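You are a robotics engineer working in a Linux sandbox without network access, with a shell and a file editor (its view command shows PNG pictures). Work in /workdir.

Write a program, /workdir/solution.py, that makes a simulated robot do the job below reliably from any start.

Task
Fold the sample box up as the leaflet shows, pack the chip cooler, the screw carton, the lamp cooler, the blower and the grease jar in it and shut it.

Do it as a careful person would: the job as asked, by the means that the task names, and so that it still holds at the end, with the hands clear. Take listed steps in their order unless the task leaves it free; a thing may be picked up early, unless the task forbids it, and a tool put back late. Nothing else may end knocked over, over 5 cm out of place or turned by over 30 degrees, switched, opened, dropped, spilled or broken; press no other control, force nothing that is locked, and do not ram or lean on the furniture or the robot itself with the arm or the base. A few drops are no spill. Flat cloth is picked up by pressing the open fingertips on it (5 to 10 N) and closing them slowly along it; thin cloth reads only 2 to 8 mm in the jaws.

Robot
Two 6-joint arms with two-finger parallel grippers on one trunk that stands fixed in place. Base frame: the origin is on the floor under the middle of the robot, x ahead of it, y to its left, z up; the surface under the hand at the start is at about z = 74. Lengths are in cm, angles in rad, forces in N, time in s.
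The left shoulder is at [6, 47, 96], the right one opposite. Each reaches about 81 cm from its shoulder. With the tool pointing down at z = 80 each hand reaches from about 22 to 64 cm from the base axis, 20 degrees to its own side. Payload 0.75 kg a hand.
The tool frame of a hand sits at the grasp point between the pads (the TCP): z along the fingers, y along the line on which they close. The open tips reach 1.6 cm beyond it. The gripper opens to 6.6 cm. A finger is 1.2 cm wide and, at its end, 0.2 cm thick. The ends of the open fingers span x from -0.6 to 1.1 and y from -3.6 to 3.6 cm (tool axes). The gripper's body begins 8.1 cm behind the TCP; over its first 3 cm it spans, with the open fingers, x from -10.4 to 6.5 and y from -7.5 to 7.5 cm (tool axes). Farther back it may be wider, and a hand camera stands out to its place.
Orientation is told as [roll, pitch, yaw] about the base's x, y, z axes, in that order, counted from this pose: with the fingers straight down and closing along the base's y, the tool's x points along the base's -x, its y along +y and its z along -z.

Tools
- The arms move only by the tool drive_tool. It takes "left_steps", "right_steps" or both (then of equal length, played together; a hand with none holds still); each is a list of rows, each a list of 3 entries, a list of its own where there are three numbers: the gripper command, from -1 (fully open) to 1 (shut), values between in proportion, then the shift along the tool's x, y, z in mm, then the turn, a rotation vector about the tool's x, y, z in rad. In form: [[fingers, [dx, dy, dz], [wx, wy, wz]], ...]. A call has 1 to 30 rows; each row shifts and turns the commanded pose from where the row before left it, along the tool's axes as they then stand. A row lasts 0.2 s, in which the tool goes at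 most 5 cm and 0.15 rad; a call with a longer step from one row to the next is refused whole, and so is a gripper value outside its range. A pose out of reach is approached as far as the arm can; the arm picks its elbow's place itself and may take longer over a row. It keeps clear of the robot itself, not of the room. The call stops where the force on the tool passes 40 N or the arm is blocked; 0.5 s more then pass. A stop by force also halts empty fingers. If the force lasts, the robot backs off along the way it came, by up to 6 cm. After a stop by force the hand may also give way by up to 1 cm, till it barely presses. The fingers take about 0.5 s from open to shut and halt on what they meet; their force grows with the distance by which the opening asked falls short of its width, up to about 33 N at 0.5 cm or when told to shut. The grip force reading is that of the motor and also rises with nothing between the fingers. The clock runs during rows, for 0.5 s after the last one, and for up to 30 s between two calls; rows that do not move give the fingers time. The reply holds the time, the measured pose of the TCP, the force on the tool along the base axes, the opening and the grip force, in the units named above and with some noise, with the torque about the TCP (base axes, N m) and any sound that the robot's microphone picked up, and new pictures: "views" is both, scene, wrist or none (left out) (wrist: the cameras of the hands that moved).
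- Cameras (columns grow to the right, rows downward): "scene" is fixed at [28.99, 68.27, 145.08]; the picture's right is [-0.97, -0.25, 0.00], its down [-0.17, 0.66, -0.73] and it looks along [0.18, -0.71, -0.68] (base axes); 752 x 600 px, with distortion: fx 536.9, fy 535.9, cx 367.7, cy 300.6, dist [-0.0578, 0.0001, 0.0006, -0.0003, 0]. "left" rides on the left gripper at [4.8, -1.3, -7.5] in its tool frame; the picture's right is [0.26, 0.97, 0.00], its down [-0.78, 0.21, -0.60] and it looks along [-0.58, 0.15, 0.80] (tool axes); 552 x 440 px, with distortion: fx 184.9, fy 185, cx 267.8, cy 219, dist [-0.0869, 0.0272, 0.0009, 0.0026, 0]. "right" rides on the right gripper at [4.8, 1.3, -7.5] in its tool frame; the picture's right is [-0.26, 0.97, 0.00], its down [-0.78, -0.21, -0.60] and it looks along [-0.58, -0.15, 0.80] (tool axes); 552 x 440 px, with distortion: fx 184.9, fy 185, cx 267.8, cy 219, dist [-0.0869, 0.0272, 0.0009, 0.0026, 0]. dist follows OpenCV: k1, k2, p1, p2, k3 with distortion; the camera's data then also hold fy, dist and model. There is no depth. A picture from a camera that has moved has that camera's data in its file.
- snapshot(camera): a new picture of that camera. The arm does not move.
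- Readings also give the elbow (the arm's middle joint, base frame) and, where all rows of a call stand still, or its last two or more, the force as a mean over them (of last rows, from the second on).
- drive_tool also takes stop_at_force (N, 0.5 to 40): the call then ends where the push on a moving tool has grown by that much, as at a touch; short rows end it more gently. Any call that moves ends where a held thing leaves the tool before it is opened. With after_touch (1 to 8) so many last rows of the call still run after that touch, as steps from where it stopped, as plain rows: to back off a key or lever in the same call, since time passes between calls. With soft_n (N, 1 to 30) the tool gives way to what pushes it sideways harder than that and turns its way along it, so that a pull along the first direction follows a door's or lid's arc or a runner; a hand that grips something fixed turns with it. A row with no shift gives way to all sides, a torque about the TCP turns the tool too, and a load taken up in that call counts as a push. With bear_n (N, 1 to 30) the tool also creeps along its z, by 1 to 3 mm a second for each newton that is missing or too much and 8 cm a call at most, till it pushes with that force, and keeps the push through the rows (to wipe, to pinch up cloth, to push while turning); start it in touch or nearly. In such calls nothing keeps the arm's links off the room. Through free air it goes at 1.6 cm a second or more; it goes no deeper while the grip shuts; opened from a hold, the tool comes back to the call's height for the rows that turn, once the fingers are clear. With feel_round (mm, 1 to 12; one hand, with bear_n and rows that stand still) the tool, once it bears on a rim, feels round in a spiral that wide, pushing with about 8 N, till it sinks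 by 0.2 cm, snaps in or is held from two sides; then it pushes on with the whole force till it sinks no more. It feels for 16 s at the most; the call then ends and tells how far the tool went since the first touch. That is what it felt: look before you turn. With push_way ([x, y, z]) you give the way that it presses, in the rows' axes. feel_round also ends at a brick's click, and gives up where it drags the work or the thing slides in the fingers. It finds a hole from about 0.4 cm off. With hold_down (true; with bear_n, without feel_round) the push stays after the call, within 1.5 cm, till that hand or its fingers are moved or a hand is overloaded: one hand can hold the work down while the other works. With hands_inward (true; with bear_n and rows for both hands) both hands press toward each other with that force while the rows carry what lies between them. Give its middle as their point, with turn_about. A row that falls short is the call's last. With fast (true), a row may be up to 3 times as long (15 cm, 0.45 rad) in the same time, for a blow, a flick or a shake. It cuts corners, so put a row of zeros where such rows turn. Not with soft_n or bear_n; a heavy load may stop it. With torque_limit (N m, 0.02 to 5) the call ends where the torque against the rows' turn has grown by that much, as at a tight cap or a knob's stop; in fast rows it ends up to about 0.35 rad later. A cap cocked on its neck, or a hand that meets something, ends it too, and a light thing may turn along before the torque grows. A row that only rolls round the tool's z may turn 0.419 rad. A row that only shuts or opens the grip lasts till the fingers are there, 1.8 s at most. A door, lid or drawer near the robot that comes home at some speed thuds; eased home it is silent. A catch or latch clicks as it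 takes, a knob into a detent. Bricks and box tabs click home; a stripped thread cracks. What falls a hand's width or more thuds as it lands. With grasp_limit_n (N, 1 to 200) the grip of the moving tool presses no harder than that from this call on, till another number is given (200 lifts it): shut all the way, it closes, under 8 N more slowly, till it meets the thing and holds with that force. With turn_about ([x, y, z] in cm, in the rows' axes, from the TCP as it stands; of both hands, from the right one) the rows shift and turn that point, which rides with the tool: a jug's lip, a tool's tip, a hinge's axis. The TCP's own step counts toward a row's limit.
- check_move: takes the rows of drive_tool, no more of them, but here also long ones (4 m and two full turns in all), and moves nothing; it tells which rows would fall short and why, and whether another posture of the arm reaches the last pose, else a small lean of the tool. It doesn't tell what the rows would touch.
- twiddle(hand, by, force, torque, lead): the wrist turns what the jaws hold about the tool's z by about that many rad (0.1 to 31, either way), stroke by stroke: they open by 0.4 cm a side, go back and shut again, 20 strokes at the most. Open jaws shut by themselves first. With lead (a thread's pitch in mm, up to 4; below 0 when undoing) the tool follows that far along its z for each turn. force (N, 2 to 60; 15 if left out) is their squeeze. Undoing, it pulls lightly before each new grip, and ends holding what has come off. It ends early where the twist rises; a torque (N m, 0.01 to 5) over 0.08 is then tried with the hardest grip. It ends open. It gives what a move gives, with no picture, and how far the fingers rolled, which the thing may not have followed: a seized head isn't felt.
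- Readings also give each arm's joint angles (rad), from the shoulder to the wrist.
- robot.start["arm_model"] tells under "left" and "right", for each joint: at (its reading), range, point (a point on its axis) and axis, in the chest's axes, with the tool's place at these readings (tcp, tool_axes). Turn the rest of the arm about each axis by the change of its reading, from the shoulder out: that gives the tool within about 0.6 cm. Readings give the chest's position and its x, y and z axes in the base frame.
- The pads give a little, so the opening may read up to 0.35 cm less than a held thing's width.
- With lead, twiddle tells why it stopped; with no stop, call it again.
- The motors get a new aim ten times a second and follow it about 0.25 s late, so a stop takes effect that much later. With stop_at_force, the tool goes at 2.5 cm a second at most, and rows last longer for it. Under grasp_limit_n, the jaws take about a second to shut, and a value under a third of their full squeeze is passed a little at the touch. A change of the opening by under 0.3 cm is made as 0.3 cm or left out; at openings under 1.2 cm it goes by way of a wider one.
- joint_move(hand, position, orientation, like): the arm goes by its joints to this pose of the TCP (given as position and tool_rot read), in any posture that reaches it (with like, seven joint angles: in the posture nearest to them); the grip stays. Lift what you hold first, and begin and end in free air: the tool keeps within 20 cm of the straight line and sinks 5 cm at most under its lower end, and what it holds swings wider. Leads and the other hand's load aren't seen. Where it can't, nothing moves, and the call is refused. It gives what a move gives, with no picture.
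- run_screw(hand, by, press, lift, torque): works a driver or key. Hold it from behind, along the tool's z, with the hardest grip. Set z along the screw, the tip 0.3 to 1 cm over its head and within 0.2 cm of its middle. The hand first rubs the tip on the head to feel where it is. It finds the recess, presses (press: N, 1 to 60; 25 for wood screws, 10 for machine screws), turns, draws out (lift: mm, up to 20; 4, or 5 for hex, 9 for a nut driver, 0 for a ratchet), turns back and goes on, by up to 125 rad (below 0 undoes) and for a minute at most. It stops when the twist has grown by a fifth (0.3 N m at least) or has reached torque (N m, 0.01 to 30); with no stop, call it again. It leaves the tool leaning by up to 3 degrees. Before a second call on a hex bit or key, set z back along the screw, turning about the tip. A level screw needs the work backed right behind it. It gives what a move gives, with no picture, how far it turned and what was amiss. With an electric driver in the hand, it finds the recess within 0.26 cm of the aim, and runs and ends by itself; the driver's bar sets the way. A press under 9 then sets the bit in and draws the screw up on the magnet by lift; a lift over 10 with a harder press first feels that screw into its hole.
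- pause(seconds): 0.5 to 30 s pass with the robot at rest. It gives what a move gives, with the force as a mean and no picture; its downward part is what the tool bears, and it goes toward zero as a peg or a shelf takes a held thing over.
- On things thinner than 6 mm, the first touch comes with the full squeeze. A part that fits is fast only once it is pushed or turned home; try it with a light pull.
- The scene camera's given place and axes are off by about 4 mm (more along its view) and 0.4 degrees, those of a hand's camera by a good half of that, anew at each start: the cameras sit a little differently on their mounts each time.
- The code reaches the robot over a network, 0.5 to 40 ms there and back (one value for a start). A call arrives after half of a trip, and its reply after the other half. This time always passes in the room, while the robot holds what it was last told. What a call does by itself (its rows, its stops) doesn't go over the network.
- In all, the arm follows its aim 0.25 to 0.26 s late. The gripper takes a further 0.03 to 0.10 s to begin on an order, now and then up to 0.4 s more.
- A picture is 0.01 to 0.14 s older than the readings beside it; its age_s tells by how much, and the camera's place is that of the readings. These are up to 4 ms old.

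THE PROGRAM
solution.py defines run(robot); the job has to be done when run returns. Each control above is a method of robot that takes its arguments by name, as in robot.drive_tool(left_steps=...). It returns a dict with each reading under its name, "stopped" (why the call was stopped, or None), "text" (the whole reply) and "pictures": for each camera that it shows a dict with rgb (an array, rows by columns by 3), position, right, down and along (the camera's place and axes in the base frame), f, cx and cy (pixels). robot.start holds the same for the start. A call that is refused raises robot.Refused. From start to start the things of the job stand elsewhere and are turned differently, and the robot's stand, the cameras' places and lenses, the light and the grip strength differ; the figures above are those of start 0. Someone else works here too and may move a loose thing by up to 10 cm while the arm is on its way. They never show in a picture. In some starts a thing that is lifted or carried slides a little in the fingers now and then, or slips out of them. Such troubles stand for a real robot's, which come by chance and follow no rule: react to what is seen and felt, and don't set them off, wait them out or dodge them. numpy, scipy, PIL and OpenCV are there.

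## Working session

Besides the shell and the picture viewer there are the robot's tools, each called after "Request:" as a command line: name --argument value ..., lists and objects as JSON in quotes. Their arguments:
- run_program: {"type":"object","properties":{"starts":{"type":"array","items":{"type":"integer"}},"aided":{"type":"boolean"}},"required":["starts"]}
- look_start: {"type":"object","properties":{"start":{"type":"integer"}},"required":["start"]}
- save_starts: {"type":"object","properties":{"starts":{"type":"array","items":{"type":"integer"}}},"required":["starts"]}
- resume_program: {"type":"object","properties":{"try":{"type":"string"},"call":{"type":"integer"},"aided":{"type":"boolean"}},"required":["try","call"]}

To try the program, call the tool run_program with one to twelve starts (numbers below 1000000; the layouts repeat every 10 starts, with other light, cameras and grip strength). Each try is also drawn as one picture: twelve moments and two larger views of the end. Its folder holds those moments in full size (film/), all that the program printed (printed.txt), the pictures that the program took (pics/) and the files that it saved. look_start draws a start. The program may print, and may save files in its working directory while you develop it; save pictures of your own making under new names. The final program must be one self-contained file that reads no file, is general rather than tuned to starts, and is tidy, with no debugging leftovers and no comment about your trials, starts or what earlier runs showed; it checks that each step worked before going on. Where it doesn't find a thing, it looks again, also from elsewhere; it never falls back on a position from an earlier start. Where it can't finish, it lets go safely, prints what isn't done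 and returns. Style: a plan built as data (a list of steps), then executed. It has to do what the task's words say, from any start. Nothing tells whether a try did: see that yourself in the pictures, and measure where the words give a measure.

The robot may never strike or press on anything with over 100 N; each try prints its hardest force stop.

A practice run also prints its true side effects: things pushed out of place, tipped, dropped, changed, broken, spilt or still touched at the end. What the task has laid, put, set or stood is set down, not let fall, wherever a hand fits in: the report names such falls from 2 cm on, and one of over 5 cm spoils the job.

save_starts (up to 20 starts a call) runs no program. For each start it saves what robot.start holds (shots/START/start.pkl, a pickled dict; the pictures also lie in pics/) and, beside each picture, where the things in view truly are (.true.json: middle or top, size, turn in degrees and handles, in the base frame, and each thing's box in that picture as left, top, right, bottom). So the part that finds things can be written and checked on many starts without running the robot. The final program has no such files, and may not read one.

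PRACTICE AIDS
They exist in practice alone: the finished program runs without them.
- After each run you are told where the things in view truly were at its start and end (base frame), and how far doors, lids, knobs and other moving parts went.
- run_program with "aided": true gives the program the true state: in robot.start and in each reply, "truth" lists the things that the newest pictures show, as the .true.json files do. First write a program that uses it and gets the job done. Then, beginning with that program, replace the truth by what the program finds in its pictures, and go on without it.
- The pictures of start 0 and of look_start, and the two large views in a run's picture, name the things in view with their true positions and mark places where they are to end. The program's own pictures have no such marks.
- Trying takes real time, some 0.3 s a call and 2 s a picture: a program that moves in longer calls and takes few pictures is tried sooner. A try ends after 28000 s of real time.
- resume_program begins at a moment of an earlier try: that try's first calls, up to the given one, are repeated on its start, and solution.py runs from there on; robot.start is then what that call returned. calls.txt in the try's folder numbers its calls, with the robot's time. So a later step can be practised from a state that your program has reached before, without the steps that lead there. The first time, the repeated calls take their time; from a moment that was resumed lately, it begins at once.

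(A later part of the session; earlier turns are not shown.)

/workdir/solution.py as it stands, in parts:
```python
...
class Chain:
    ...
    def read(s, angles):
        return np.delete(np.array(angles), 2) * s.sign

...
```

```bash
cd /workdir/dev; sed -n 1701,2170p ../solution.py
```

```text
        arm, stance, rise = s.right, (4.0, -1), s.rise_stations()
        down = [squeeze_inner(*a) for a in ((90, 115, -26), (90, 135, -16), (90, 155, -8), (90, 178, 0))]
        if not s.left.push.any():
            s.hold(s.left, 4.0, s.front_path(*stance, rise[::2], -1))
        s.go(arm, backed(s.front_path(*stance, rise[:1], -1)[0], 5), width=rise[0][3], rest=1)
        s.rig.move({arm: s.front_path(*stance, rise[:-2], -1)}, width=[g[3] for g in rise[:-2]], speed=1.0, grasp_limit_n=200)
        s.rig.move({arm: s.front_path(*stance, rise[-2:], -1)}, width=[g[3] for g in rise[-2:]], speed=1.0, push={arm: [0, 0, -6]})
        for name, angle in (('front', 90), ('rim', 9), ('inner', 80), ('near_front', 92), ('far_front', 92)):
            s.box.expect(name, angle, 4)
        poses = s.front_path(*stance, down, -1)
        s.unhold(s.left)
        s.take_wall(s.left, ['far'])
        s.leave_wall(s.left)
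        s.take_wall(s.left, ['near'], lambda handle, T: crowding(s.left, T, arm, poses[-1:]))
        s.rig.move({arm: poses}, width=[g[3] for g in down], speed=1.0, rest=1)
        s.rig.move({arm: arm.aim}, push={arm: [0, 0, 0]})
        s.squeeze(arm, 1.0)
        s.leave_wall(s.left)
        for name, angle in (('rim', 55), ('inner', 122), ('near', 88), ('far', 88)):
            s.box.expect(name, angle, 4)

    def rim_press(s, pinch):
        """The easiest pose in which the left fingertips press on the rim beside the right hand's pinch."""
        def cost(T):
            P = s.left.pressing(T, 13 * (T[:3, 2] + [0, 0, -1]))
            return strain(s.left, P) + crowding(s.left, P, s.right, [pinch])
        return min((s.box.pose @ tip_pose(frame(lean(0, slant), [flip, 0, 0]), [x, 0.5 - HY, WALL + 0.5])
                    for x in (-8, -6.5) for slant in (4, 12, 20, 28) for flip in FLIPS), key=cost)

    def ease_grip(s, arm):
        """Lightens a hard pinch; where the jaws leave that out as too small a change, they are asked to open a little."""
        s.rig.move({arm: arm.aim}, grasp_limit_n=6, push={arm: [0, 0, -4]}, rest=3)
        for more in (0.02, 0.08, 0.15):
            if arm.grip_force > 13:
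                s.rig.move({arm: arm.aim}, width=arm.gap + more, rest=2)

    def seat_front(s, place):
        """Presses the rim down, beside the light pinch that keeps the inner wall in, till both tabs click."""
        left, right = s.left, s.right
        s.drag(right, place)
        s.rig.relax(right)
        T, clicks = s.rim_press(right.aim), s.rig.clicks
        way = unit(T[:3, 2] + [0, 0, -2])
        for attempt in range(5):
            s.go(left, raised(T, 5), width=0, rest=1)
            s.look(left, slid=0.5)
            T = moved(s.rim_press(right.aim), s.box.pose[:3, 1] * (0, -0.2, 0.2, 0, 0)[attempt])
            s.rig.move({left: raised(T, 1.5)})
            s.squeeze(right, 0.93)
            s.ease_grip(right)
            s.rig.move({left: raised(T, 0.3)}, speed=0.7)
            s.rig.move({left: [T] * 3}, push={left: 14 * way}, rest=1)
            if left.now[2, 3] > T[2, 3] - 0.5:
                s.rig.move({left: [T] * 4}, push={left: min(31, 28 + attempt) * way}, rest=3)
                s.rig.dwell(7)
            s.rig.move({left: raised(T, 4), right: right.aim}, push={left: [0, 0, 0], right: [0, 0, 0]})
            if s.rig.clicks >= clicks + 2:
                break
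        s.leave_wall(right)
        if s.rig.clicks < clicks + 2:
            raise Failed('the tabs of the front wall did not click')
        for name, angle in (('front', 89.5), ('rim', 80), ('inner', 99.5), ('near', 89), ('far', 89), ('near_front', 89.6), ('far_front', 89.6)):
            s.box.expect(name, angle, 0)
        s.look(left, right, slid=0.5)

    def lock_front(s, rolling, seating):
        if s.box['front'] > 85 and s.box['rim'] + s.box['inner'] > 165:
            return
        if not s.left.push.any():
            s.carry(rolling)
        s.roll_front()
        s.seat_front(seating)


# flap: (where along its crease it is worked, how far out and how slanting it is pinched, how far it is turned)
LID_FLAPS = {'near_wing': (25.8, 2.8, 0.2, 120), 'far_wing': (25.8, 2.8, 0.2, 120), 'tuck': (0.0, 1.9, 0.0, 108)}


class Lidder(Builder):
    """The work on the lid, for which the right hand holds the box."""

    def lid_scoop(s, flip):
        """Tool poses in which the lower fingertip goes under the lid's end and takes it up."""
        stations = [(28.5, 0.9, -45), (23, 0.9, -45)] + [(r * math.cos(rad(a)), r * math.sin(rad(a)), 0.37 * a - 50) for a, r in
                                                          ((12, 23), (28, 23), (44, 23), (60, 23), (78, 23), (92, 21.5), (104, 19.5), (116, 19))]
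        return [astride(crease(s.box.frames(), 'back', -2), *station, 6, flip, 1) for station in stations]

    def raise_lid(s, place):
        """Tips the box by its near side so that a finger gets under the lid, and bends the back wall upright."""
        left, right = s.left, s.right
        if s.box['back'] + s.box['lid'] > 33:
            return s.move_box(place)
        s.park(left, width=6)
        swept = skin(s.box.frames(back=90, lid=45), ['base', 'near', 'near_front', 'front', 'rim', 'inner'])
        s.take_wall(right, ['near'], lambda handle, T: 2 * effort(right, [T, s.moved_with_box(T, place)]) + short_of(body_gap(T, right.side, swept), 4))
        s.drag(right, place)
        grip = right.aim
        flip = min(FLIPS, key=lambda f: effort(left, s.lid_scoop(f)))
        for attempt in range(3):
            s.go(left, backed(s.lid_scoop(flip)[0], 6), width=6, rest=1)
            s.look(left, slid=0.5)
            path = s.lid_scoop(flip)
            s.rig.move({right: s.tipped(grip, 13 + 2 * attempt), left: path[0]}, speed=1.0, push={right: [0, 0, 0]}, rest=1)
            s.rig.move({left: path[1]}, speed=1.2)
            s.rig.move({left: path[2], right: grip}, speed=1.2)
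            s.rig.move({right: grip}, push={right: [0, 0, -10]})
            s.rig.move({left: path[3:]}, speed=2.0, rest=2)
            s.rig.move({left: path[-2:4:-1] + [backed(path[5], 7)]}, speed=2.5, rest=1)
            s.box.expect('back', 30, 6)
            s.box.expect('lid', 10, 15)
            s.box.expect('tuck', 0, 4)
            s.look(left, slid=0.5)
            if s.box['back'] + s.box['lid'] > 33:
                s.leave_wall(right)
                return
        raise Failed('the lid could not be raised')

    def flap_frame(s, name, flip, **angles):
        """A lid flap's crease, and in it the tool's axes when it points down the lid with the jaws across it."""
        F = s.box.frames(**angles)
        H = crease(F, name, LID_FLAPS[name][0])
        return H, frame(-H[:3, :3].T @ F[IX['lid'], :3, 1], [0, 0, flip])

    def flap_turn(s, name, flip):
        """Tool poses in which the pinched flap is turned up; for the tuck the lid sinks meanwhile, which spares the wrist."""
        (_, radius, slant, last), path = LID_FLAPS[name], []
        for share in np.linspace(0, 1, 6):
            sink = share * (s.box['back'] + s.box['lid'] - 27) * (name == 'tuck')
            (H, R), turn = s.flap_frame(name, flip, lid=s.box['lid'] - sink), ry(-rad(s.box[name] + share * (last - s.box[name])))
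            path.append(H @ tip_pose(turn @ frame(R[:, 2] - [slant, 0, 0], R[:, 1]), turn[:, 0] * radius))
        return path

    def wing_squeeze(s, name, flip):
        """Tool poses and openings in which one finger takes a raised wing on round and the other backs the lid."""
        (H, R), path, gaps = s.flap_frame(name, flip), [], []
        for angle, off, slack, roll in ((s.box[name], 1.8, 1.4, 48), (s.box[name], 0.4, 1.4, 48), (82, 0.2, 1.1, 46), (96, 0.2, 0.5, 42),
                                        (106, 0.2, 0.2, 37), (124, 0.2, 0.15, 28), (145, 0.2, 0.15, 17), (160, 0.2, 0.1, 10)):
            front, (inward, _, across) = ry(-rad(angle))[:, 0] * 3.3 + [off, 0, 0.15 * (angle > 120)], (ry(rad(roll)) * [-1, 1, 1]).T
            gaps.append(min(OPEN, (front[2] + slack) / across[2]))
            path.append(H @ tip_pose(frame(R[:, 2] + 0.2 * inward, across * flip), front - across * gaps[-1] / 2 - 0.6 * inward))
        return path, gaps

    def fold_flap(s, name, rest):
        """Bends a wing or the tuck flat against the lid, so that it springs back to a right angle."""
        arm = s.left
        for attempt in range(6):
            if s.box[name] > rest:
                return
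            if not s.right.push.any():
                s.hold(s.right, 3.0, [T for n in LID_FLAPS for T in s.flap_turn(n, 1)[::5]])
            turn = s.box[name] < 42

            def poses(flip):
                return s.flap_turn(name, flip) if turn else s.wing_squeeze(name, flip)[0]
            flip = min(FLIPS, key=lambda f: effort(arm, poses(f)) + 0.05 * abs(arm.joints(poses(f)[0], None)[0][5] - arm.q[5]))
            s.go(arm, backed(poses(flip)[0], 10 if name != 'tuck' else 5), width=5, rest=1)
            s.look(arm, slid=0.5)
            if turn:
                path = poses(flip)
                s.rig.move({arm: path[0]}, speed=1.5)
                s.rig.move({arm: path[:1] * 4}, width=np.linspace(3.6, 0, 4), grasp_limit_n=200, rest=1)
                s.rig.move({arm: path[1:]}, speed=1.5)
                s.rig.dwell(8)
                s.rig.move({arm: path[-2:2:-1]}, speed=2)
                s.rig.move({arm: path[3]}, width=2.0, rest=1)
                s.box.expect(name, 0.55 * LID_FLAPS[name][3], 15)
            else:
                path, gaps = s.wing_squeeze(name, flip)
                s.rig.move({arm: path[0]}, width=gaps[0])
                s.rig.move({arm: path[1:3]}, width=gaps[1:3], speed=1.2, push={arm: -1.5 * s.flap_frame(name, flip)[0][:3, 0]})
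                s.rig.move({arm: path[3:6]}, width=gaps[3:6], speed=0.8)
                s.rig.move({arm: path[6:]}, width=gaps[6:], speed=0.7, push={arm: [0, 0, 0]})
                s.rig.move({arm: path[-1]}, width=gaps[-1] - 0.3 * max(0, attempt - 1), rest=1)
                s.rig.dwell(6)
                s.rig.move({arm: path[-2:1:-1] + [path[0]]}, width=gaps[-2:1:-1] + gaps[:1], speed=1.5)
                s.box.expect(name, 88, 20)
            s.rig.move({arm: backed(arm.aim, 10 if name != 'tuck' else 5)}, speed=2.5, rest=1)
            s.box.expect('back', s.box['back'], 8)
            s.box.expect('lid', s.box['lid'], 5)
            s.box.expect('tuck', s.box['tuck'], max(5, s.box.doubt[3 + IX['tuck']]))
            s.look(arm, slid=0.5)
        raise Failed(f'the {name} does not stay bent')


SLOTS = {'chip cooler': (-5.0, -2.6), 'screw carton': (-5.0, 3.9), 'lamp cooler': (5.3, -2.9), 'blower': (5.3, 3.9), 'grease jar': (0.3, 0.4)}
# The part of the floor (lowest and highest x, y) on which things are put, and that which the lid's flaps leave free.
AIMED, ALLOWED = np.array([[-8.45, -5.95], [8.45, 7.05]]), np.array([[-9.0, -6.5], [9.0, 9.2]])
PAD, CARRY = np.array([0.38, 0.0, 0.9]), 7.5


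def grips(name, tilt):
    """The ways of holding a thing with the hand at this tilt, as tool poses in the thing's frame."""
    return [tip_pose(frame(lean(a + 90, tilt), lean(a, 90)), [0, 0, 1.2], PAD) for across in GOODS[name].across for a in (across, across + 180)]


def width_in(name, G):
    return np.ptp(GOODS[name].foot @ G[:2, 1])


class Packer(Lidder):
    """Puts the things into the open box with the right hand."""

    def lies_in(s, zone, name, place):
        P = xf(inv(s.box.pose), good_points(name, place))[:, :2]
        return np.all((zone[0] < P) & (P < zone[1]))

    def free_places(s, name):
        """The places in the box, turned every way, that lie nearest a thing's slot and leave room round it."""
        others = s.things([n for n in NAMES if n != 'front'] + [name])
        spots = sorted(np.mgrid[-6:6.1:1.5, -3.5:4.6:1].reshape(2, -1).T, key=lambda p: np.linalg.norm(p - SLOTS[name]))
        for spot in [SLOTS[name]] + spots:
            places = [np.r_[xf(s.box.pose, [*spot, FLOOR]), s.box.state[2] + yaw] for yaw in range(0, 360, 15)]
            places = [p for p in places if s.lies_in(AIMED, name, p) and cdist(good_points(name, p)[:, :2], others[:, :2]).min() > 0.7]
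            if places:
                return places
        raise Failed(f'there is no room for the {name}')

    def choose_grip(s, name, goals):
        """How to hold a thing and at which of the goals to set it down."""
        arm, start, things = s.right, good_pose(s.goods[name]), s.things(['base', name])

        def cost(T, opening):
            near = things[np.linalg.norm(things - T[:3, 3], axis=1) < 22]
            near = np.vstack([near, things[:1]])
            return strain(arm, T, near) + strain(arm, raised(T, CARRY)) + short_of(finger_gap(T, opening, near), 0.9, 0.3)
        options = []
        for tilt in (-36, -27, -18, -9, 0, 9, 18, 27, 36):
            for taking, G in sorted(((cost(start @ G, min(OPEN, width_in(name, G) + 2)), G) for G in grips(name, tilt)), key=lambda o: o[0])[:3]:
                roll = arm.joints(start @ G, None)[0][5]
                for goal in goals:
                    T = good_pose(goal) @ G
                    turn = abs(arm.joints(T, None)[0][5] - roll)
                    options.append((taking + cost(T, width_in(name, G) + 0.9) + (tilt / 40) ** 2 + 0.1 * turn ** 2 + 50 * (turn > 2.2), G, goal))
        return min(options, key=lambda o: o[0])[1:]

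    def pick(s, name, G):
        """Takes a thing up, looking on the way down that it still lies where it was; returns whether it is held."""
        arm, width, first = s.right, width_in(name, G), s.goods[name]
        for aside in ([0, 0, 0], [-4, 0, 2], [0, 4, 2], [0, -4, 2]):
            s.go(arm, moved(backed(good_pose(first) @ G, 7), aside), width=min(OPEN, width + 2), rest=1, grasp_limit_n=200)
            if s.sight_goods(s.view('right'), [name]):
                break
        else:
            del s.goods[name]
            return False
        for height in (3.8, 0):
            if np.any(np.abs(s.goods[name] - first) > [1.2, 1.2, 1, 25]):
                return False
            T = good_pose(s.goods[name]) @ G
            s.rig.move({arm: backed(T, height)}, speed=1.2, rest=1)
            if height:
                s.sight_goods(s.view('right'), [name])
        if arm.now[2, 3] < T[2, 3] + 0.7:
            s.rig.move({arm: T}, width=0, grasp_limit_n=GOODS[name].force, rest=1)
            if abs(arm.gap - width + 0.15) < 0.6:
                return True
            s.rig.move({arm: T}, width=min(OPEN, width + 2), grasp_limit_n=200, rest=2)
        s.rig.move({arm: backed(T, 7)})
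        return False

    def put(s, name, G, goal):
        """Carries the held thing over the wall and sets it down; where it slips out, it is left to be found again."""
        arm, T, width = s.right, good_pose(goal) @ G, s.right.gap
        del s.goods[name]
        for poses, speed in (([raised(arm.aim, CARRY)], 1.5), ([raised(T, CARRY)], 2.0), ([raised(T, 1.0)], 1.2), ([raised(T, -0.1)], 0.4)):
            r = s.rig.move({arm: poses}, speed=speed, rest=1, laden=True)
            if r['stopped'] or arm.gap < width - 1:
                break
        s.rig.move({arm: arm.aim}, width=min(OPEN, width + 1.1), grasp_limit_n=200, rest=2)
        s.rig.move({arm: raised(arm.aim, max(0, T[2, 3] + CARRY - arm.aim[2, 3]))}, speed=1.5)

    def look_in(s):
        """Looks into the box from above, to see where it stands and what lies in it."""
        s.hover(s.right, xf(s.box.pose, [-3, -7, 0])[:2], TABLE + 15)
        view = s.view('right')
        s.look(earlier=[view])
        s.sight_goods(view)

    def pack(s, name):
        """Packs one thing, and sees that it lies well inside the box."""
        if s.right.push.any():
            s.unhold(s.right)
            s.park(s.left)
            s.look_in()
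        for attempt in range(10):
            if not s.search(name):
                raise Failed(f'the {name} was not found')
            if s.lies_in(ALLOWED, name, s.goods[name]):
                return
            G, goal = s.choose_grip(name, s.free_places(name))
            if s.pick(name, G):
                s.put(name, G, goal)
                s.look_in()
        raise Failed(f'the {name} is not in the box')

    def check_packed(s):
        """Looks into the box once more; what isn't seen there is looked for elsewhere, and packed if it is found."""
        s.goods = {}
        s.look_in()
        for name in GOODS:
            if s.search(name):
                s.pack(name)
            else:
                print(f'The {name} was seen in the box when it had been packed, but not in the last check.')


LID_HELD = (89, 65, 4.5, 54, 5.3)


class Closer(Packer):
    """Shuts the box: the left hand brings the lid over and backs it, the right steers the tuck in."""

    def across_box(s, arm, tips, pitch, toward):
        """Poses with the open fingertips side by side across the box at these points, pointing along it (y = toward)."""
        ways = [[s.box.pose @ tip_pose(frame(lean(90 * toward, 90 - pitch), [flip, 0, 0]), p) for p in tips] for flip in FLIPS]
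        return min(ways, key=lambda poses: effort(arm, poses))

    def lid_push(s, flip, back, lid, d, pitch, gap, off=0.0):
        """The pose in which the upper fingertip touches the lid's back d from its crease, or, below zero, the back wall."""
        R = s.box.pose[:3, :3] @ frame(lean(-90, 90 - pitch), [0, 0, flip])
        spot = xf(s.box.frames(back=back, lid=lid)[IX['lid' if d > 0 else 'back']], [0, HY + WALL + d, -0.25 - off])
        return tip_pose(R, spot, TIP + [0, flip * gap / 2, 0])

    def guide_lid(s, flip, stations, speed=1.5):
        s.rig.move({s.left: [s.lid_push(flip, *station) for station in stations]}, width=[station[4] for station in stations], speed=speed, rest=2)

    def tuck_push(s, flip, lid, angle, off):
        """The pose and opening in which one fingertip is on the tuck's face and the other on the lid's."""
        H, roll = crease(s.box.frames(lid=lid), 'tuck', 0), rad(28)
        front = ry(-rad(angle)) @ [2.8, 0, -0.2 - off]
        gap = max(3.5, (front[2] + 0.25 + off) / math.cos(roll))
        return H @ tip_pose(ry(roll) @ frame([-1, 0, 0], [0, 0, flip]), front, TIP + [0, flip * gap / 2, 0]), gap

    def lower_lid(s):
        """Raises the back wall and brings the lid down till the wings are in, with the left jaws astride its crease."""
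        left, right = s.left, s.right
        stop = s.across_box(right, [[0, -HY - 3, 5], [0, -HY - 0.7, 2.5]], 45, 1)
        back, lid = s.box['back'], s.box['lid']
        if back + lid < 60:
            rise = [(back, lid, 22, 25, 2.5, 2.5), (back, lid, 15, 25, 2.5, 2.5), (back + 15, lid, 14, 28, 2.5), (65, lid, 12, 32, 3), (89, lid + 5, 11, 38, 3)]
        else:
            rise = [(back, lid, 3, 36, 0, 4), (back, lid, 2.5, 36, 0), (62, lid + 5, 2, 35, 0), (62, lid, 0.1, 34, 0), (64, lid, -0.8, 34, 0),
                    (91, lid, -0.8, 36, 0), (91, lid + 5, 0.8, 38, 0)]
        sink = [(89, lid + 5, 4.5, 40, 4), (89, max(40, lid + 5), 4.5, 46, 6.1), (89, 65, 4.5, 54, 6.1), LID_HELD]
        flip = min(FLIPS, key=lambda f: effort(left, [s.lid_push(f, *station) for station in rise + sink]))
        s.go(right, stop[0], width=OPEN)
        s.rig.move({right: stop[1]})
        s.go(left, s.lid_push(flip, *rise[0]), width=rise[0][4], margin=1, grasp_limit_n=200)
        for stations in (rise[1:], sink[:1], sink[1:3], sink[3:]):
            s.guide_lid(flip, stations)
        s.rig.move({right: backed(stop[0], 5)})
        for name in ('near_back', 'far_back', 'near_wing', 'far_wing'):
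            s.box.expect(name, 90, 0)
        return flip

    def expect_lid(s, tuck, doubt):
        s.box.expect('back', 88, 3)
        s.box.expect('lid', 63, 6)
        s.box.expect('tuck', tuck, doubt)

    def bend_tuck(s, flip):
        """Bends the tuck past a right angle, and returns whether it is seen to be so."""
        right, lid, tuck = s.right, s.box['lid'], s.box['tuck']
        path, gaps = zip(*[s.tuck_push(flip, lid, *station) for station in ((tuck, 1.0), (tuck, 0), (max(tuck, 75), 0), (92, 0), (108, 0))])
        s.rig.move({right: list(path[:2])}, width=gaps[:2], speed=1.5, grasp_limit_n=200)
        for T, gap in zip(path[2:], gaps[2:]):
            s.rig.move({right: T}, width=gap, speed=0.7, push={right: right.push + 0.65 * s.box.pose[:3, 1]}, rest=1)
            s.rig.insist(right, 6)
        s.expect_lid(100, 25)
        s.look(right, slid=0.5)
        return s.box['tuck'] > 88

    def press_home(s, flip, lid_flip):
        """Steers the bent tuck in behind the front wall and presses the lid down; returns whether it went all the way."""
        left, right = s.left, s.right
        s.rig.move({right: s.tuck_push(flip, 168 - s.box['back'], 108, 0)[0], left: s.lid_push(lid_flip, 89, 78, 4.5, 58, 5.3)}, speed=0.7, rest=2)
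        s.rig.move({right: backed(right.aim, 6), left: s.lid_push(lid_flip, 89, 88, 4.5, 62, 5.3)}, push={right: [0, 0, 0]}, speed=1.5, rest=2)
        s.box.expect('lid', 88, 4)
        s.box.expect('tuck', 90, 4)
        above, on = s.across_box(right, [[0, -6, WALL + h] for h in (5, 0.5)], 65, 1)
        s.go(right, above, width=OPEN)
        s.rig.move({right: on}, speed=1.0)
        s.rig.move({right: [on] * 2}, push={right: [0, 0, -8]}, rest=2)
        s.rig.dwell(10)
        home = right.now[2, 3] < on[2, 3] + 0.1
        s.rig.move({right: above}, push={right: [0, 0, 0]})
        return home

    def tuck_in(s, lid_flip):
        """Gets the tuck in, starting again from the half-shut lid as long as it misses."""
        left, right = s.left, s.right
        s.expect_lid(55, 20)
        flip = min(FLIPS, key=lambda f: effort(right, [s.tuck_push(f, lid, 90, 0)[0] for lid in (65, 78)]))
        for attempt in range(5):
            s.go(right, backed(s.tuck_push(flip, s.box['lid'], s.box['tuck'], 0)[0], 6), width=4, rest=1)
            s.look(right, left, slid=0.5)
            if s.bend_tuck(flip) and s.press_home(flip, lid_flip):
                return
            s.rig.move({right: backed(right.aim, 7)}, push={right: [0, 0, 0]})
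            s.guide_lid(lid_flip, [LID_HELD])
            s.expect_lid(55, 20)
        raise Failed('the tuck does not go in')

    def shut(s):
        """Shuts the lid, and sees that it stays shut when the hands have gone."""
        for attempt in range(3):
            if s.box['back'] > 82 and s.box['back'] + s.box['lid'] > 174:
                return
            s.tuck_in(s.lower_lid())
            s.let_go()
            s.inspect(['back', 'lid', 'tuck'])
        raise Failed('the lid does not stay shut')


# ---- The plan ------------------------------------------------------------------------------------

class Job(Closer):
    def carry_out(s, step):
        """Does a step; after a setback it lets go, looks the box over and tries again. Returns why it gave up, if it did."""
        for s.setbacks in range(4):
            try:
                if s.setbacks and s.scene is not None:
                    s.inspect(step.panels)
                step.action(s, *step.args)
                return None
            except (Failed, s.rig.robot.Refused) as trouble:
                reason = str(trouble)
                s.let_go()
        return reason


# Places of the box (x, y, yaw) at which the hands reach the work in question well.
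CREASE, NEAR, FAR = (41, 9, -22), (44, 21, 4), (39, 21, 2)
ENDS, FRONT, SEAT, LID = (40, 10, 0), (39, 4, -5), (42, 1, -15), (41, -1, 0)
SIDES, FRONT_PANELS, LID_PANELS = ('near', 'far'), ('front', 'rim', 'inner'), ('back', 'lid')

# A step: what it is for, what does it, with what, and the panels that a setback in it may leave anywhere.
Step = namedtuple('Step', 'purpose action args panels', defaults=((), ()))
PLAN = [
    Step('find the flat box', Job.survey),
    Step('find the things', Job.find_goods),
    Step('get the sides off the table', Job.crease_far, (CREASE, NEAR), SIDES),
    Step('fold up the near side', Job.turn_side, ('near', NEAR, FAR), SIDES),
    Step('raise the far side', Job.lift_far, (44, FAR), SIDES),
    Step('fold up the far side', Job.turn_side, ('far', FAR), SIDES),
    Step('move the box between the hands', Job.move_box, (ENDS,), SIDES),
    Step('fold in the front ears', Job.fold_ears, ('front', 88), ('near_front', 'far_front')),
    Step('fold in the back ears', Job.fold_ears, ('back', 88), ('near_back', 'far_back')),
    Step('set the far side upright', Job.set_upright, ('far',), SIDES),
    Step('raise the front wall', Job.raise_front, (FRONT,), FRONT_PANELS),
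    Step('roll the front wall over and lock it', Job.lock_front, (FRONT, SEAT), FRONT_PANELS + SIDES),
    Step('raise the lid', Job.raise_lid, (LID,), LID_PANELS),
    Step('fold in the near wing', Job.fold_flap, ('near_wing', 85), LID_PANELS + ('near_wing',)),
    Step('fold in the far wing', Job.fold_flap, ('far_wing', 85), LID_PANELS + ('far_wing',)),
    Step('bend the tuck', Job.fold_flap, ('tuck', 45), LID_PANELS + ('tuck',)),
    *[Step('pack the ' + name, Job.pack, (name,)) for name in GOODS],
    Step('check that all five things are in', Job.check_packed),
    Step('shut the box', Job.shut, (), LID_PANELS + ('tuck',)),
]


def run(robot):
    job = Job(robot)
    for k, step in enumerate(PLAN):
        reason = job.carry_out(step)
        if reason:
            print(f'Gave up: {reason}. Not done:', '; '.join(rest.purpose for rest in PLAN[k:]))
            return
    print('The box is folded, packed and shut.')
```

```bash
cd /workdir/dev; cat sub.py; cat mk.py; cat head.py main.py; grep -n "note\|where(\|tell(\|seen(\|spotted(" $(for p in $(cat parts.main); do echo $p.py; done) | grep -v "np.where" | cut -c1-170; awk 'length>120' ../solution.py | wc -l
```

```text
def sub(f,a,b,n=1):
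    t=open('/workdir/dev/'+f).read(); assert t.count(a)>=1,(f,a); open('/workdir/dev/'+f,'w').write(t.replace(a,b) if n==0 else t.replace(a,b,n))
def between(f,a,b,new):
    t=open('/workdir/dev/'+f).read(); i=t.index(a); j=t.index(b,i) if b else len(t); open('/workdir/dev/'+f,'w').write(t[:i]+new+t[j:])
#!/usr/bin/env python3
"""mk.py [until] [run step] [-v]: builds the dev solution, optionally resuming from a checkpoint"""
import sys,pickle,base64,zlib,glob,os
os.chdir(os.path.dirname(os.path.abspath(__file__)))
a=[x for x in sys.argv[1:] if x!='-v']; blob=None
if len(a)>1:
    d=glob.glob(f'../runs/{a[1]}*')[0]; raw=open(f'{d}/ck{a[2]}.pkl','rb').read(); t=pickle.loads(raw)['time']; blob=base64.b64encode(zlib.compress(raw)).decode()
    c=[l.split() for l in open(d+'/calls.txt') if l[0].isdigit()]
    print('resume',os.path.basename(d),[' '.join(l) for l in c if abs(float(l[1])-t)<.06],t)
parts=[f for f in open('parts.txt').read().split()]
src='\n\n'.join(open(p+'.py').read() for p in parts+['dbg'])
open('../solution.py','w').write(src+f"\nUNTIL={a[0] if a else 99}\nVERBOSE={'-v' in sys.argv}\nBLOB={blob!r}\n")
compile(open('../solution.py').read(),'s','exec')
"""Folds the flat sample box up, packs the five things into it and shuts it.

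The job is the list of steps PLAN at the end of this file. The flat blank serves first to calibrate the arms and
cameras; from then on a model of the box with one angle for each crease is fitted to the pictures after every fold.
Card springs back, so each crease is bent beyond its angle and held there for a while.

Lengths are in cm and forces in N; crease angles and yaws are in degrees. In the box's own frame x points to the
far side, -y to the front wall and +y to the lid.
"""
def run(robot):
    job = Job(robot)
    for k, step in enumerate(PLAN):
        reason = job.carry_out(step)
        if reason:
            print(f'Gave up: {reason}. Not done:', '; '.join(rest.purpose for rest in PLAN[k:]))
            return
    print('The box is folded, packed and shut.')
arm.py:170:            note('refused')
track.py:71:        uv = np.argwhere(crest)[:, ::-1]
track.py:83:        at = np.argwhere(slope > least)
job.py:38:        note_if(best[0] < -0.5, 'tight way', round(best[0], 1))
job.py:90:            note('survey', [sum(v.arm is a for v, *_ in sights) for a in (s.left, s.right)], still)
job.py:109:        seen(s, sights, count, share, len(tries))
job.py:172:            spotted(s, view, name, place, quality)
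hold.py:36:        note('press', arm.hand, round(cost(T), 1), 'tilt', round(math.degrees(math.acos(-T[2, 2]))), 'gap', round(body_gap(T, arm.side, things), 1))
hold.py:48:        where(s, arm, 'held')
hold.py:79:        note('take', best, round(total(best), 1))
hold.py:84:        where(s, arm, 'took')
fold.py:41:            where(s, arm, 'down')
fold.py:43:            where(s, arm, 'in')
fold.py:67:            note('stance', stance, round(cost(stance), 1))
fold.py:79:            where(s, arm, 'edge')
fold.py:81:            where(s, arm, 'lifted')
fold.py:83:            where(s, arm, 'wedged')
fold.py:85:            where(s, arm, 'scooped')
fold.py:87:            where(s, arm, 'pinch')
fold.py:117:            where(s, arm, 'tipped')
fold.py:147:            where(s, arm, 'over')
fold.py:181:            where(s, arm, 'pinned')
fold.py:183:            where(s, arm, 'half')
fold.py:185:            where(s, arm, 'shut')
fold.py:187:            where(s, arm, 'over')
walls.py:56:            note('ear', name, ways[name], round(cost(ways[name]), 1))
walls.py:64:                    where(s, arm, name)
walls.py:70:                where(s, arm, 'round')
walls.py:72:                where(s, arm, 'squeezed')
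walls.py:100:        note('front', best, round(cost(best), 1))
walls.py:113:            where(s, arm, 'under')
walls.py:116:            where(s, arm, 'pinched')
walls.py:135:        where(s, arm, 'curled')
walls.py:141:        where(s, arm, 'upright')
walls.py:153:            where(s, arm, 'shut')
walls.py:177:        where(s, arm, 'level')
walls.py:221:            where(s, right, 'light')
walls.py:224:            where(s, left, 'on')
walls.py:227:                where(s, left, 'pressed')
walls.py:229:                where(s, left, 'dwelt')
lid.py:25:        note('lid', flip, round(effort(left, s.lid_scoop(flip)), 1))
lid.py:32:            where(s, left, 'under')
lid.py:36:            where(s, left, 'up')
lid.py:85:            note('flap', name, turn, flip, round(effort(arm, poses(flip)), 1))
lid.py:92:                where(s, arm, 'pinched')
lid.py:95:                where(s, arm, 'turned')
lid.py:103:                where(s, arm, 'square')
lid.py:105:                where(s, arm, 'half')
lid.py:109:                where(s, arm, 'squeezed')
pack.py:50:        note('grip', name, round(min(o[0] for o in options), 1))
pack.py:65:                note('moved', s.goods.get(name), first)
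pack.py:71:        where(s, arm, 'at')
pack.py:74:            where(s, arm, f'gripped {width:.1f}')
pack.py:87:            where(s, arm, 'carry')
shut.py:20:        where(s, s.left, 'lid')
shut.py:41:        note('lower', flip, round(effort(left, [s.lid_push(flip, *station) for station in rise + sink]), 1), round(effort(right, stop), 1))
shut.py:65:            where(s, right, f'bent {np.round(right.push,1)}')
shut.py:74:        where(s, right, 'entered')
shut.py:76:        where(s, left, 'down')
shut.py:85:        where(s, right, 'pressed')
shut.py:94:        note('tuck', flip, round(effort(right, [s.tuck_push(flip, lid, 90, 0)[0] for lid in (65, 78)]), 1))
plan.py:11:                note('SETBACK', trouble)
104
```

View /workdir/start0/pics/000_scene.png

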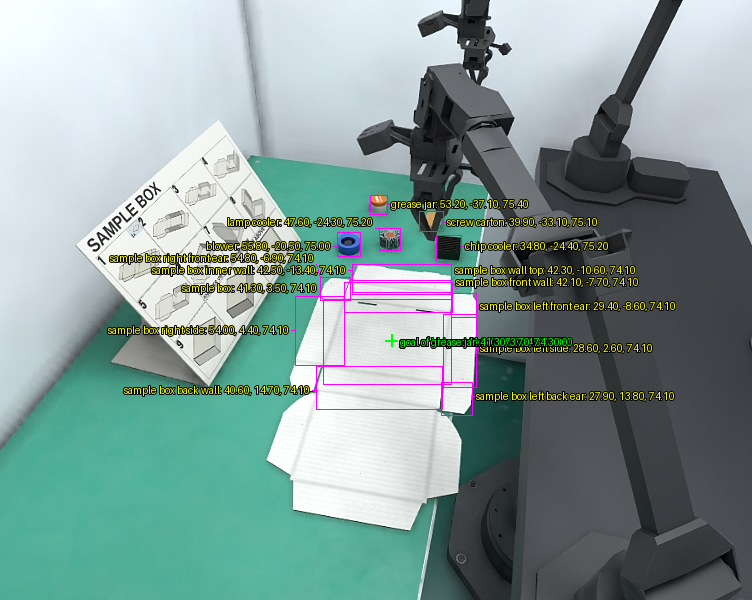

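```bash
find /workdir /tmp -maxdepth 3 -iname "*leaf*" 2>/dev/null | head; ls /workdir; ls /workdir/runs | head -20; ls /tmp/*.png | head -80
```

```text
/tmp/leaf.png
dev
pics
runs
shots
solution.py
start0
002_start0
003_start0
004_start0
005_start0
006_start0
007_start0
008_start0
009_start0
010_start0
011_start0
012_start0
013_start0
014_start0
015_start0
016_start0
016_start1
016_start2
017_start0
018_start0
019_start0
/tmp/a.png
/tmp/b.png
/tmp/leaf.png
/tmp/m.png
/tmp/m0.png
/tmp/m4.png
/tmp/m8.png
/tmp/o.png
/tmp/tpl.png
```

View /tmp/leaf.png

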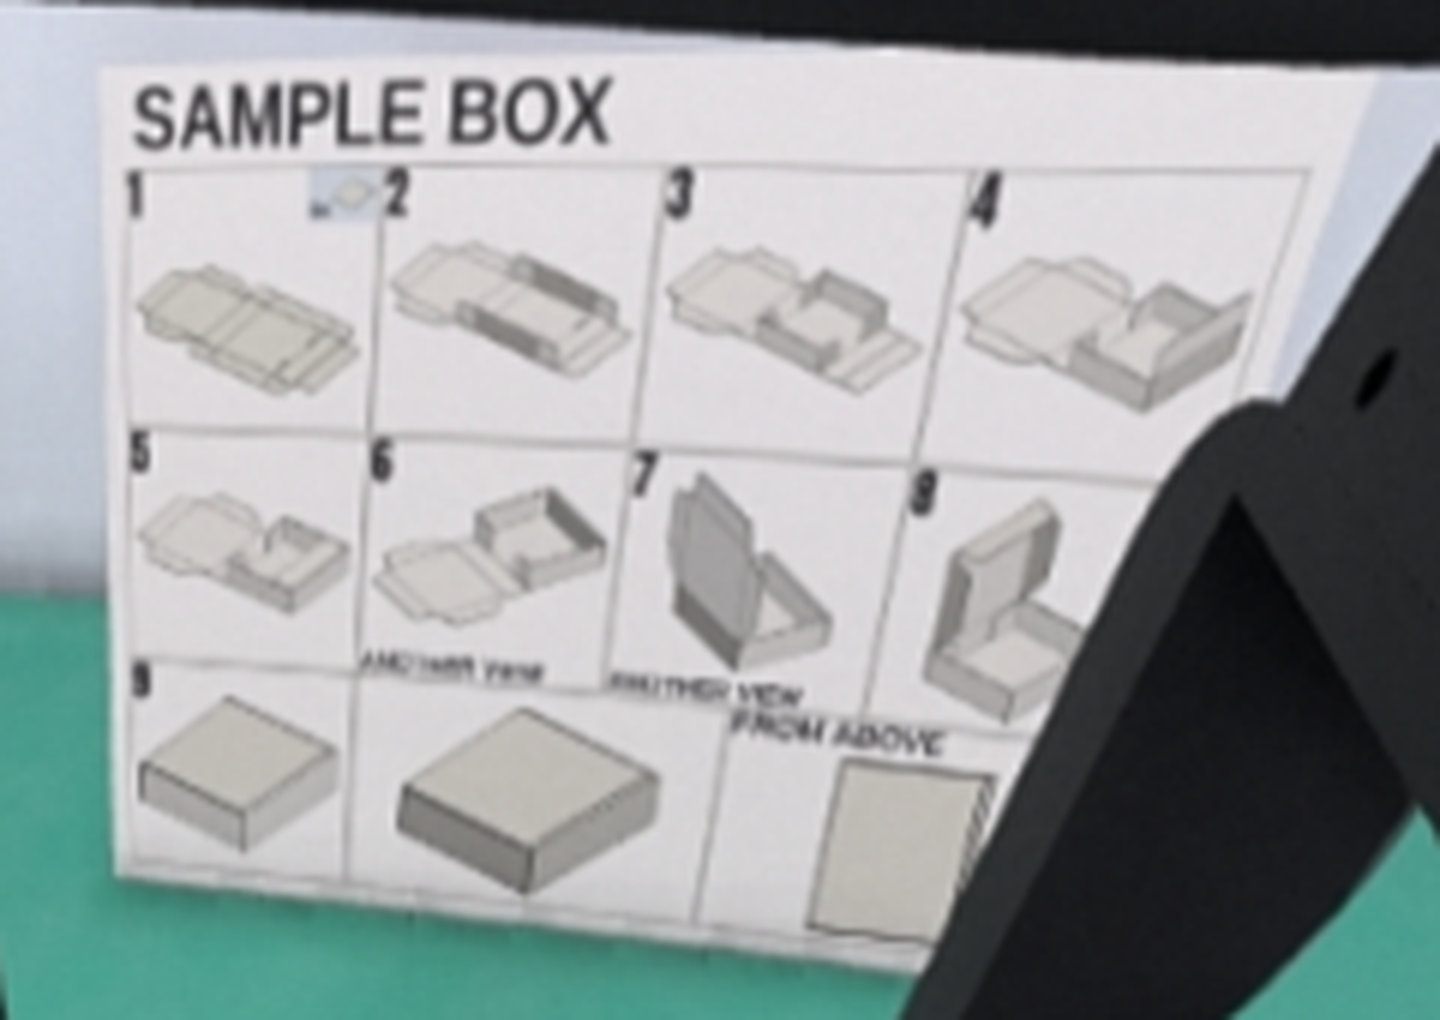

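```bash
cd /workdir/dev; cp -r /workdir/dev /tmp/dev_bak_1730; cat > /tmp/t1.py <<'EOF'
import sys; sys.path.insert(0,'/workdir/dev')
import ast
src=open('/workdir/solution.py').read(); tree=ast.parse(src)
top={n.name for n in tree.body if isinstance(n,(ast.FunctionDef,ast.ClassDef))}|{'rad'}
for n in ast.walk(tree):
    if isinstance(n,ast.FunctionDef):
        st={x.id for x in ast.walk(n) if isinstance(x,ast.Name) and isinstance(x.ctx,ast.Store)}|{a.arg for a in n.args.args}
        import builtins
        sh=st&(top|set(dir(builtins)))-{'_'}
        if sh: print(n.lineno,n.name,sh)
for i,l in enumerate(src.splitlines(),1):
    if len(l)>120 and (l.strip().startswith(('"""','#'))): print(i,len(l),l)
nodoc=[n.name for n in ast.walk(tree) if isinstance(n,(ast.FunctionDef,ast.ClassDef)) and not ast.get_docstring(n) and n.end_lineno-n.lineno>5]
print(nodoc)
EOF
python3 /tmp/t1.py; python3 --version
```

```text
847 prism {'outline'}
874 patches {'outline'}
978 short_of {'unit'}
1034 astride {'lean'}
1239 gap_for {'lean'}
1360 under_blank {'lean'}
1366 pinch_side {'lean'}
1553 squeeze_inner {'lean'}
370 rows {'moved'}
1292 wall_grip {'lean'}
1381 edge_path {'lean'}
1563 ear_poses {'lean'}
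1583 fold_ears {'lean'}
1689 rise_stations {'lean'}
1788 raise_lid {'grip'}
423 130         """Sends each hand's (grip, commanded pose) goals as rows. A stop is a failure, but a laden hand is told of it instead."""
458 125         """Sets a hand's commanded pose outright, for the start, a stop or a row out of reach leave it only roughly known."""
480 124         """Pushes harder, up to a limit, while a load keeps the fingertips from their aim; returns how far off they stay."""
875 122     """The outlines of the picture's patches of a colour; blur makes warm ones pale, so they are cut at several levels."""
1139 138         """Updates the box's place and angles from the scene's camera, the given hands' and earlier views; returns how well they agree."""
1215 133         """Looks for a thing whose place isn't known, from where the hand is and then from elsewhere; returns whether it is found."""
1262 123         """Which of these poses keeps shut fingers best clear of the things and of the other hand's poses, and its cost."""
1361 126     """The station at which the near edge of a blank, tipped about its far crease, lies this far up the outer finger's pad."""
1382 131         """Poses in which the outer finger comes down by the near edge, takes it up, gets under it, and the jaws pinch the side."""
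1408 131         """Pins the flat blank and tips it up by its near edge, which takes little force, till the left hand can pinch the side."""
1454 124         """Tips the blank by its pinched near side while the far one is pinned, so that the far side stays off the table."""
1506 128         """Poses and openings in which the inner fingertip pins the floor while the outer pad takes the far side up and over."""
1577 122         """Poses and openings in which the inner finger takes an ear on round, and the jaws squeeze it toward its side."""
1682 122         """Shuts the jaws again and again, since they halt on card that then gives, till they are down to this opening."""
1690 130         """The stations at which the front wall is taken up from where it stands, till the inner wall lies level over the ears."""
1700 125         """Rolls the inner wall over the ears as the front wall rises, and squeezes it till its tabs lie over their slots."""
1731 122         """Lightens a hard pinch; where the jaws leave that out as too small a change, they are asked to open a little."""
1825 126         """Tool poses in which the pinched flap is turned up; for the tuck the lid sinks meanwhile, which spares the wrist."""
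2014 121         """Poses with the open fingertips side by side across the box at these points, pointing along it (y = toward)."""
2019 124         """The pose in which the upper fingertip touches the lid's back d from its crease, or, below zero, the back wall."""
2074 122         """Steers the bent tuck in behind the front wall and presses the lid down; returns whether it went all the way."""
2119 125         """Does a step; after a setback it lets go, looks the box over and tries again. Returns why it gave up, if it did."""
['Cam', 'Rig', 'panel_points', 'Job', 'run', '__init__', 'links', 'pix', '__init__', 'rows', '__init__', 'residuals', '__init__', 'front_stance', 'lock_front']
Python 3.13.15
```

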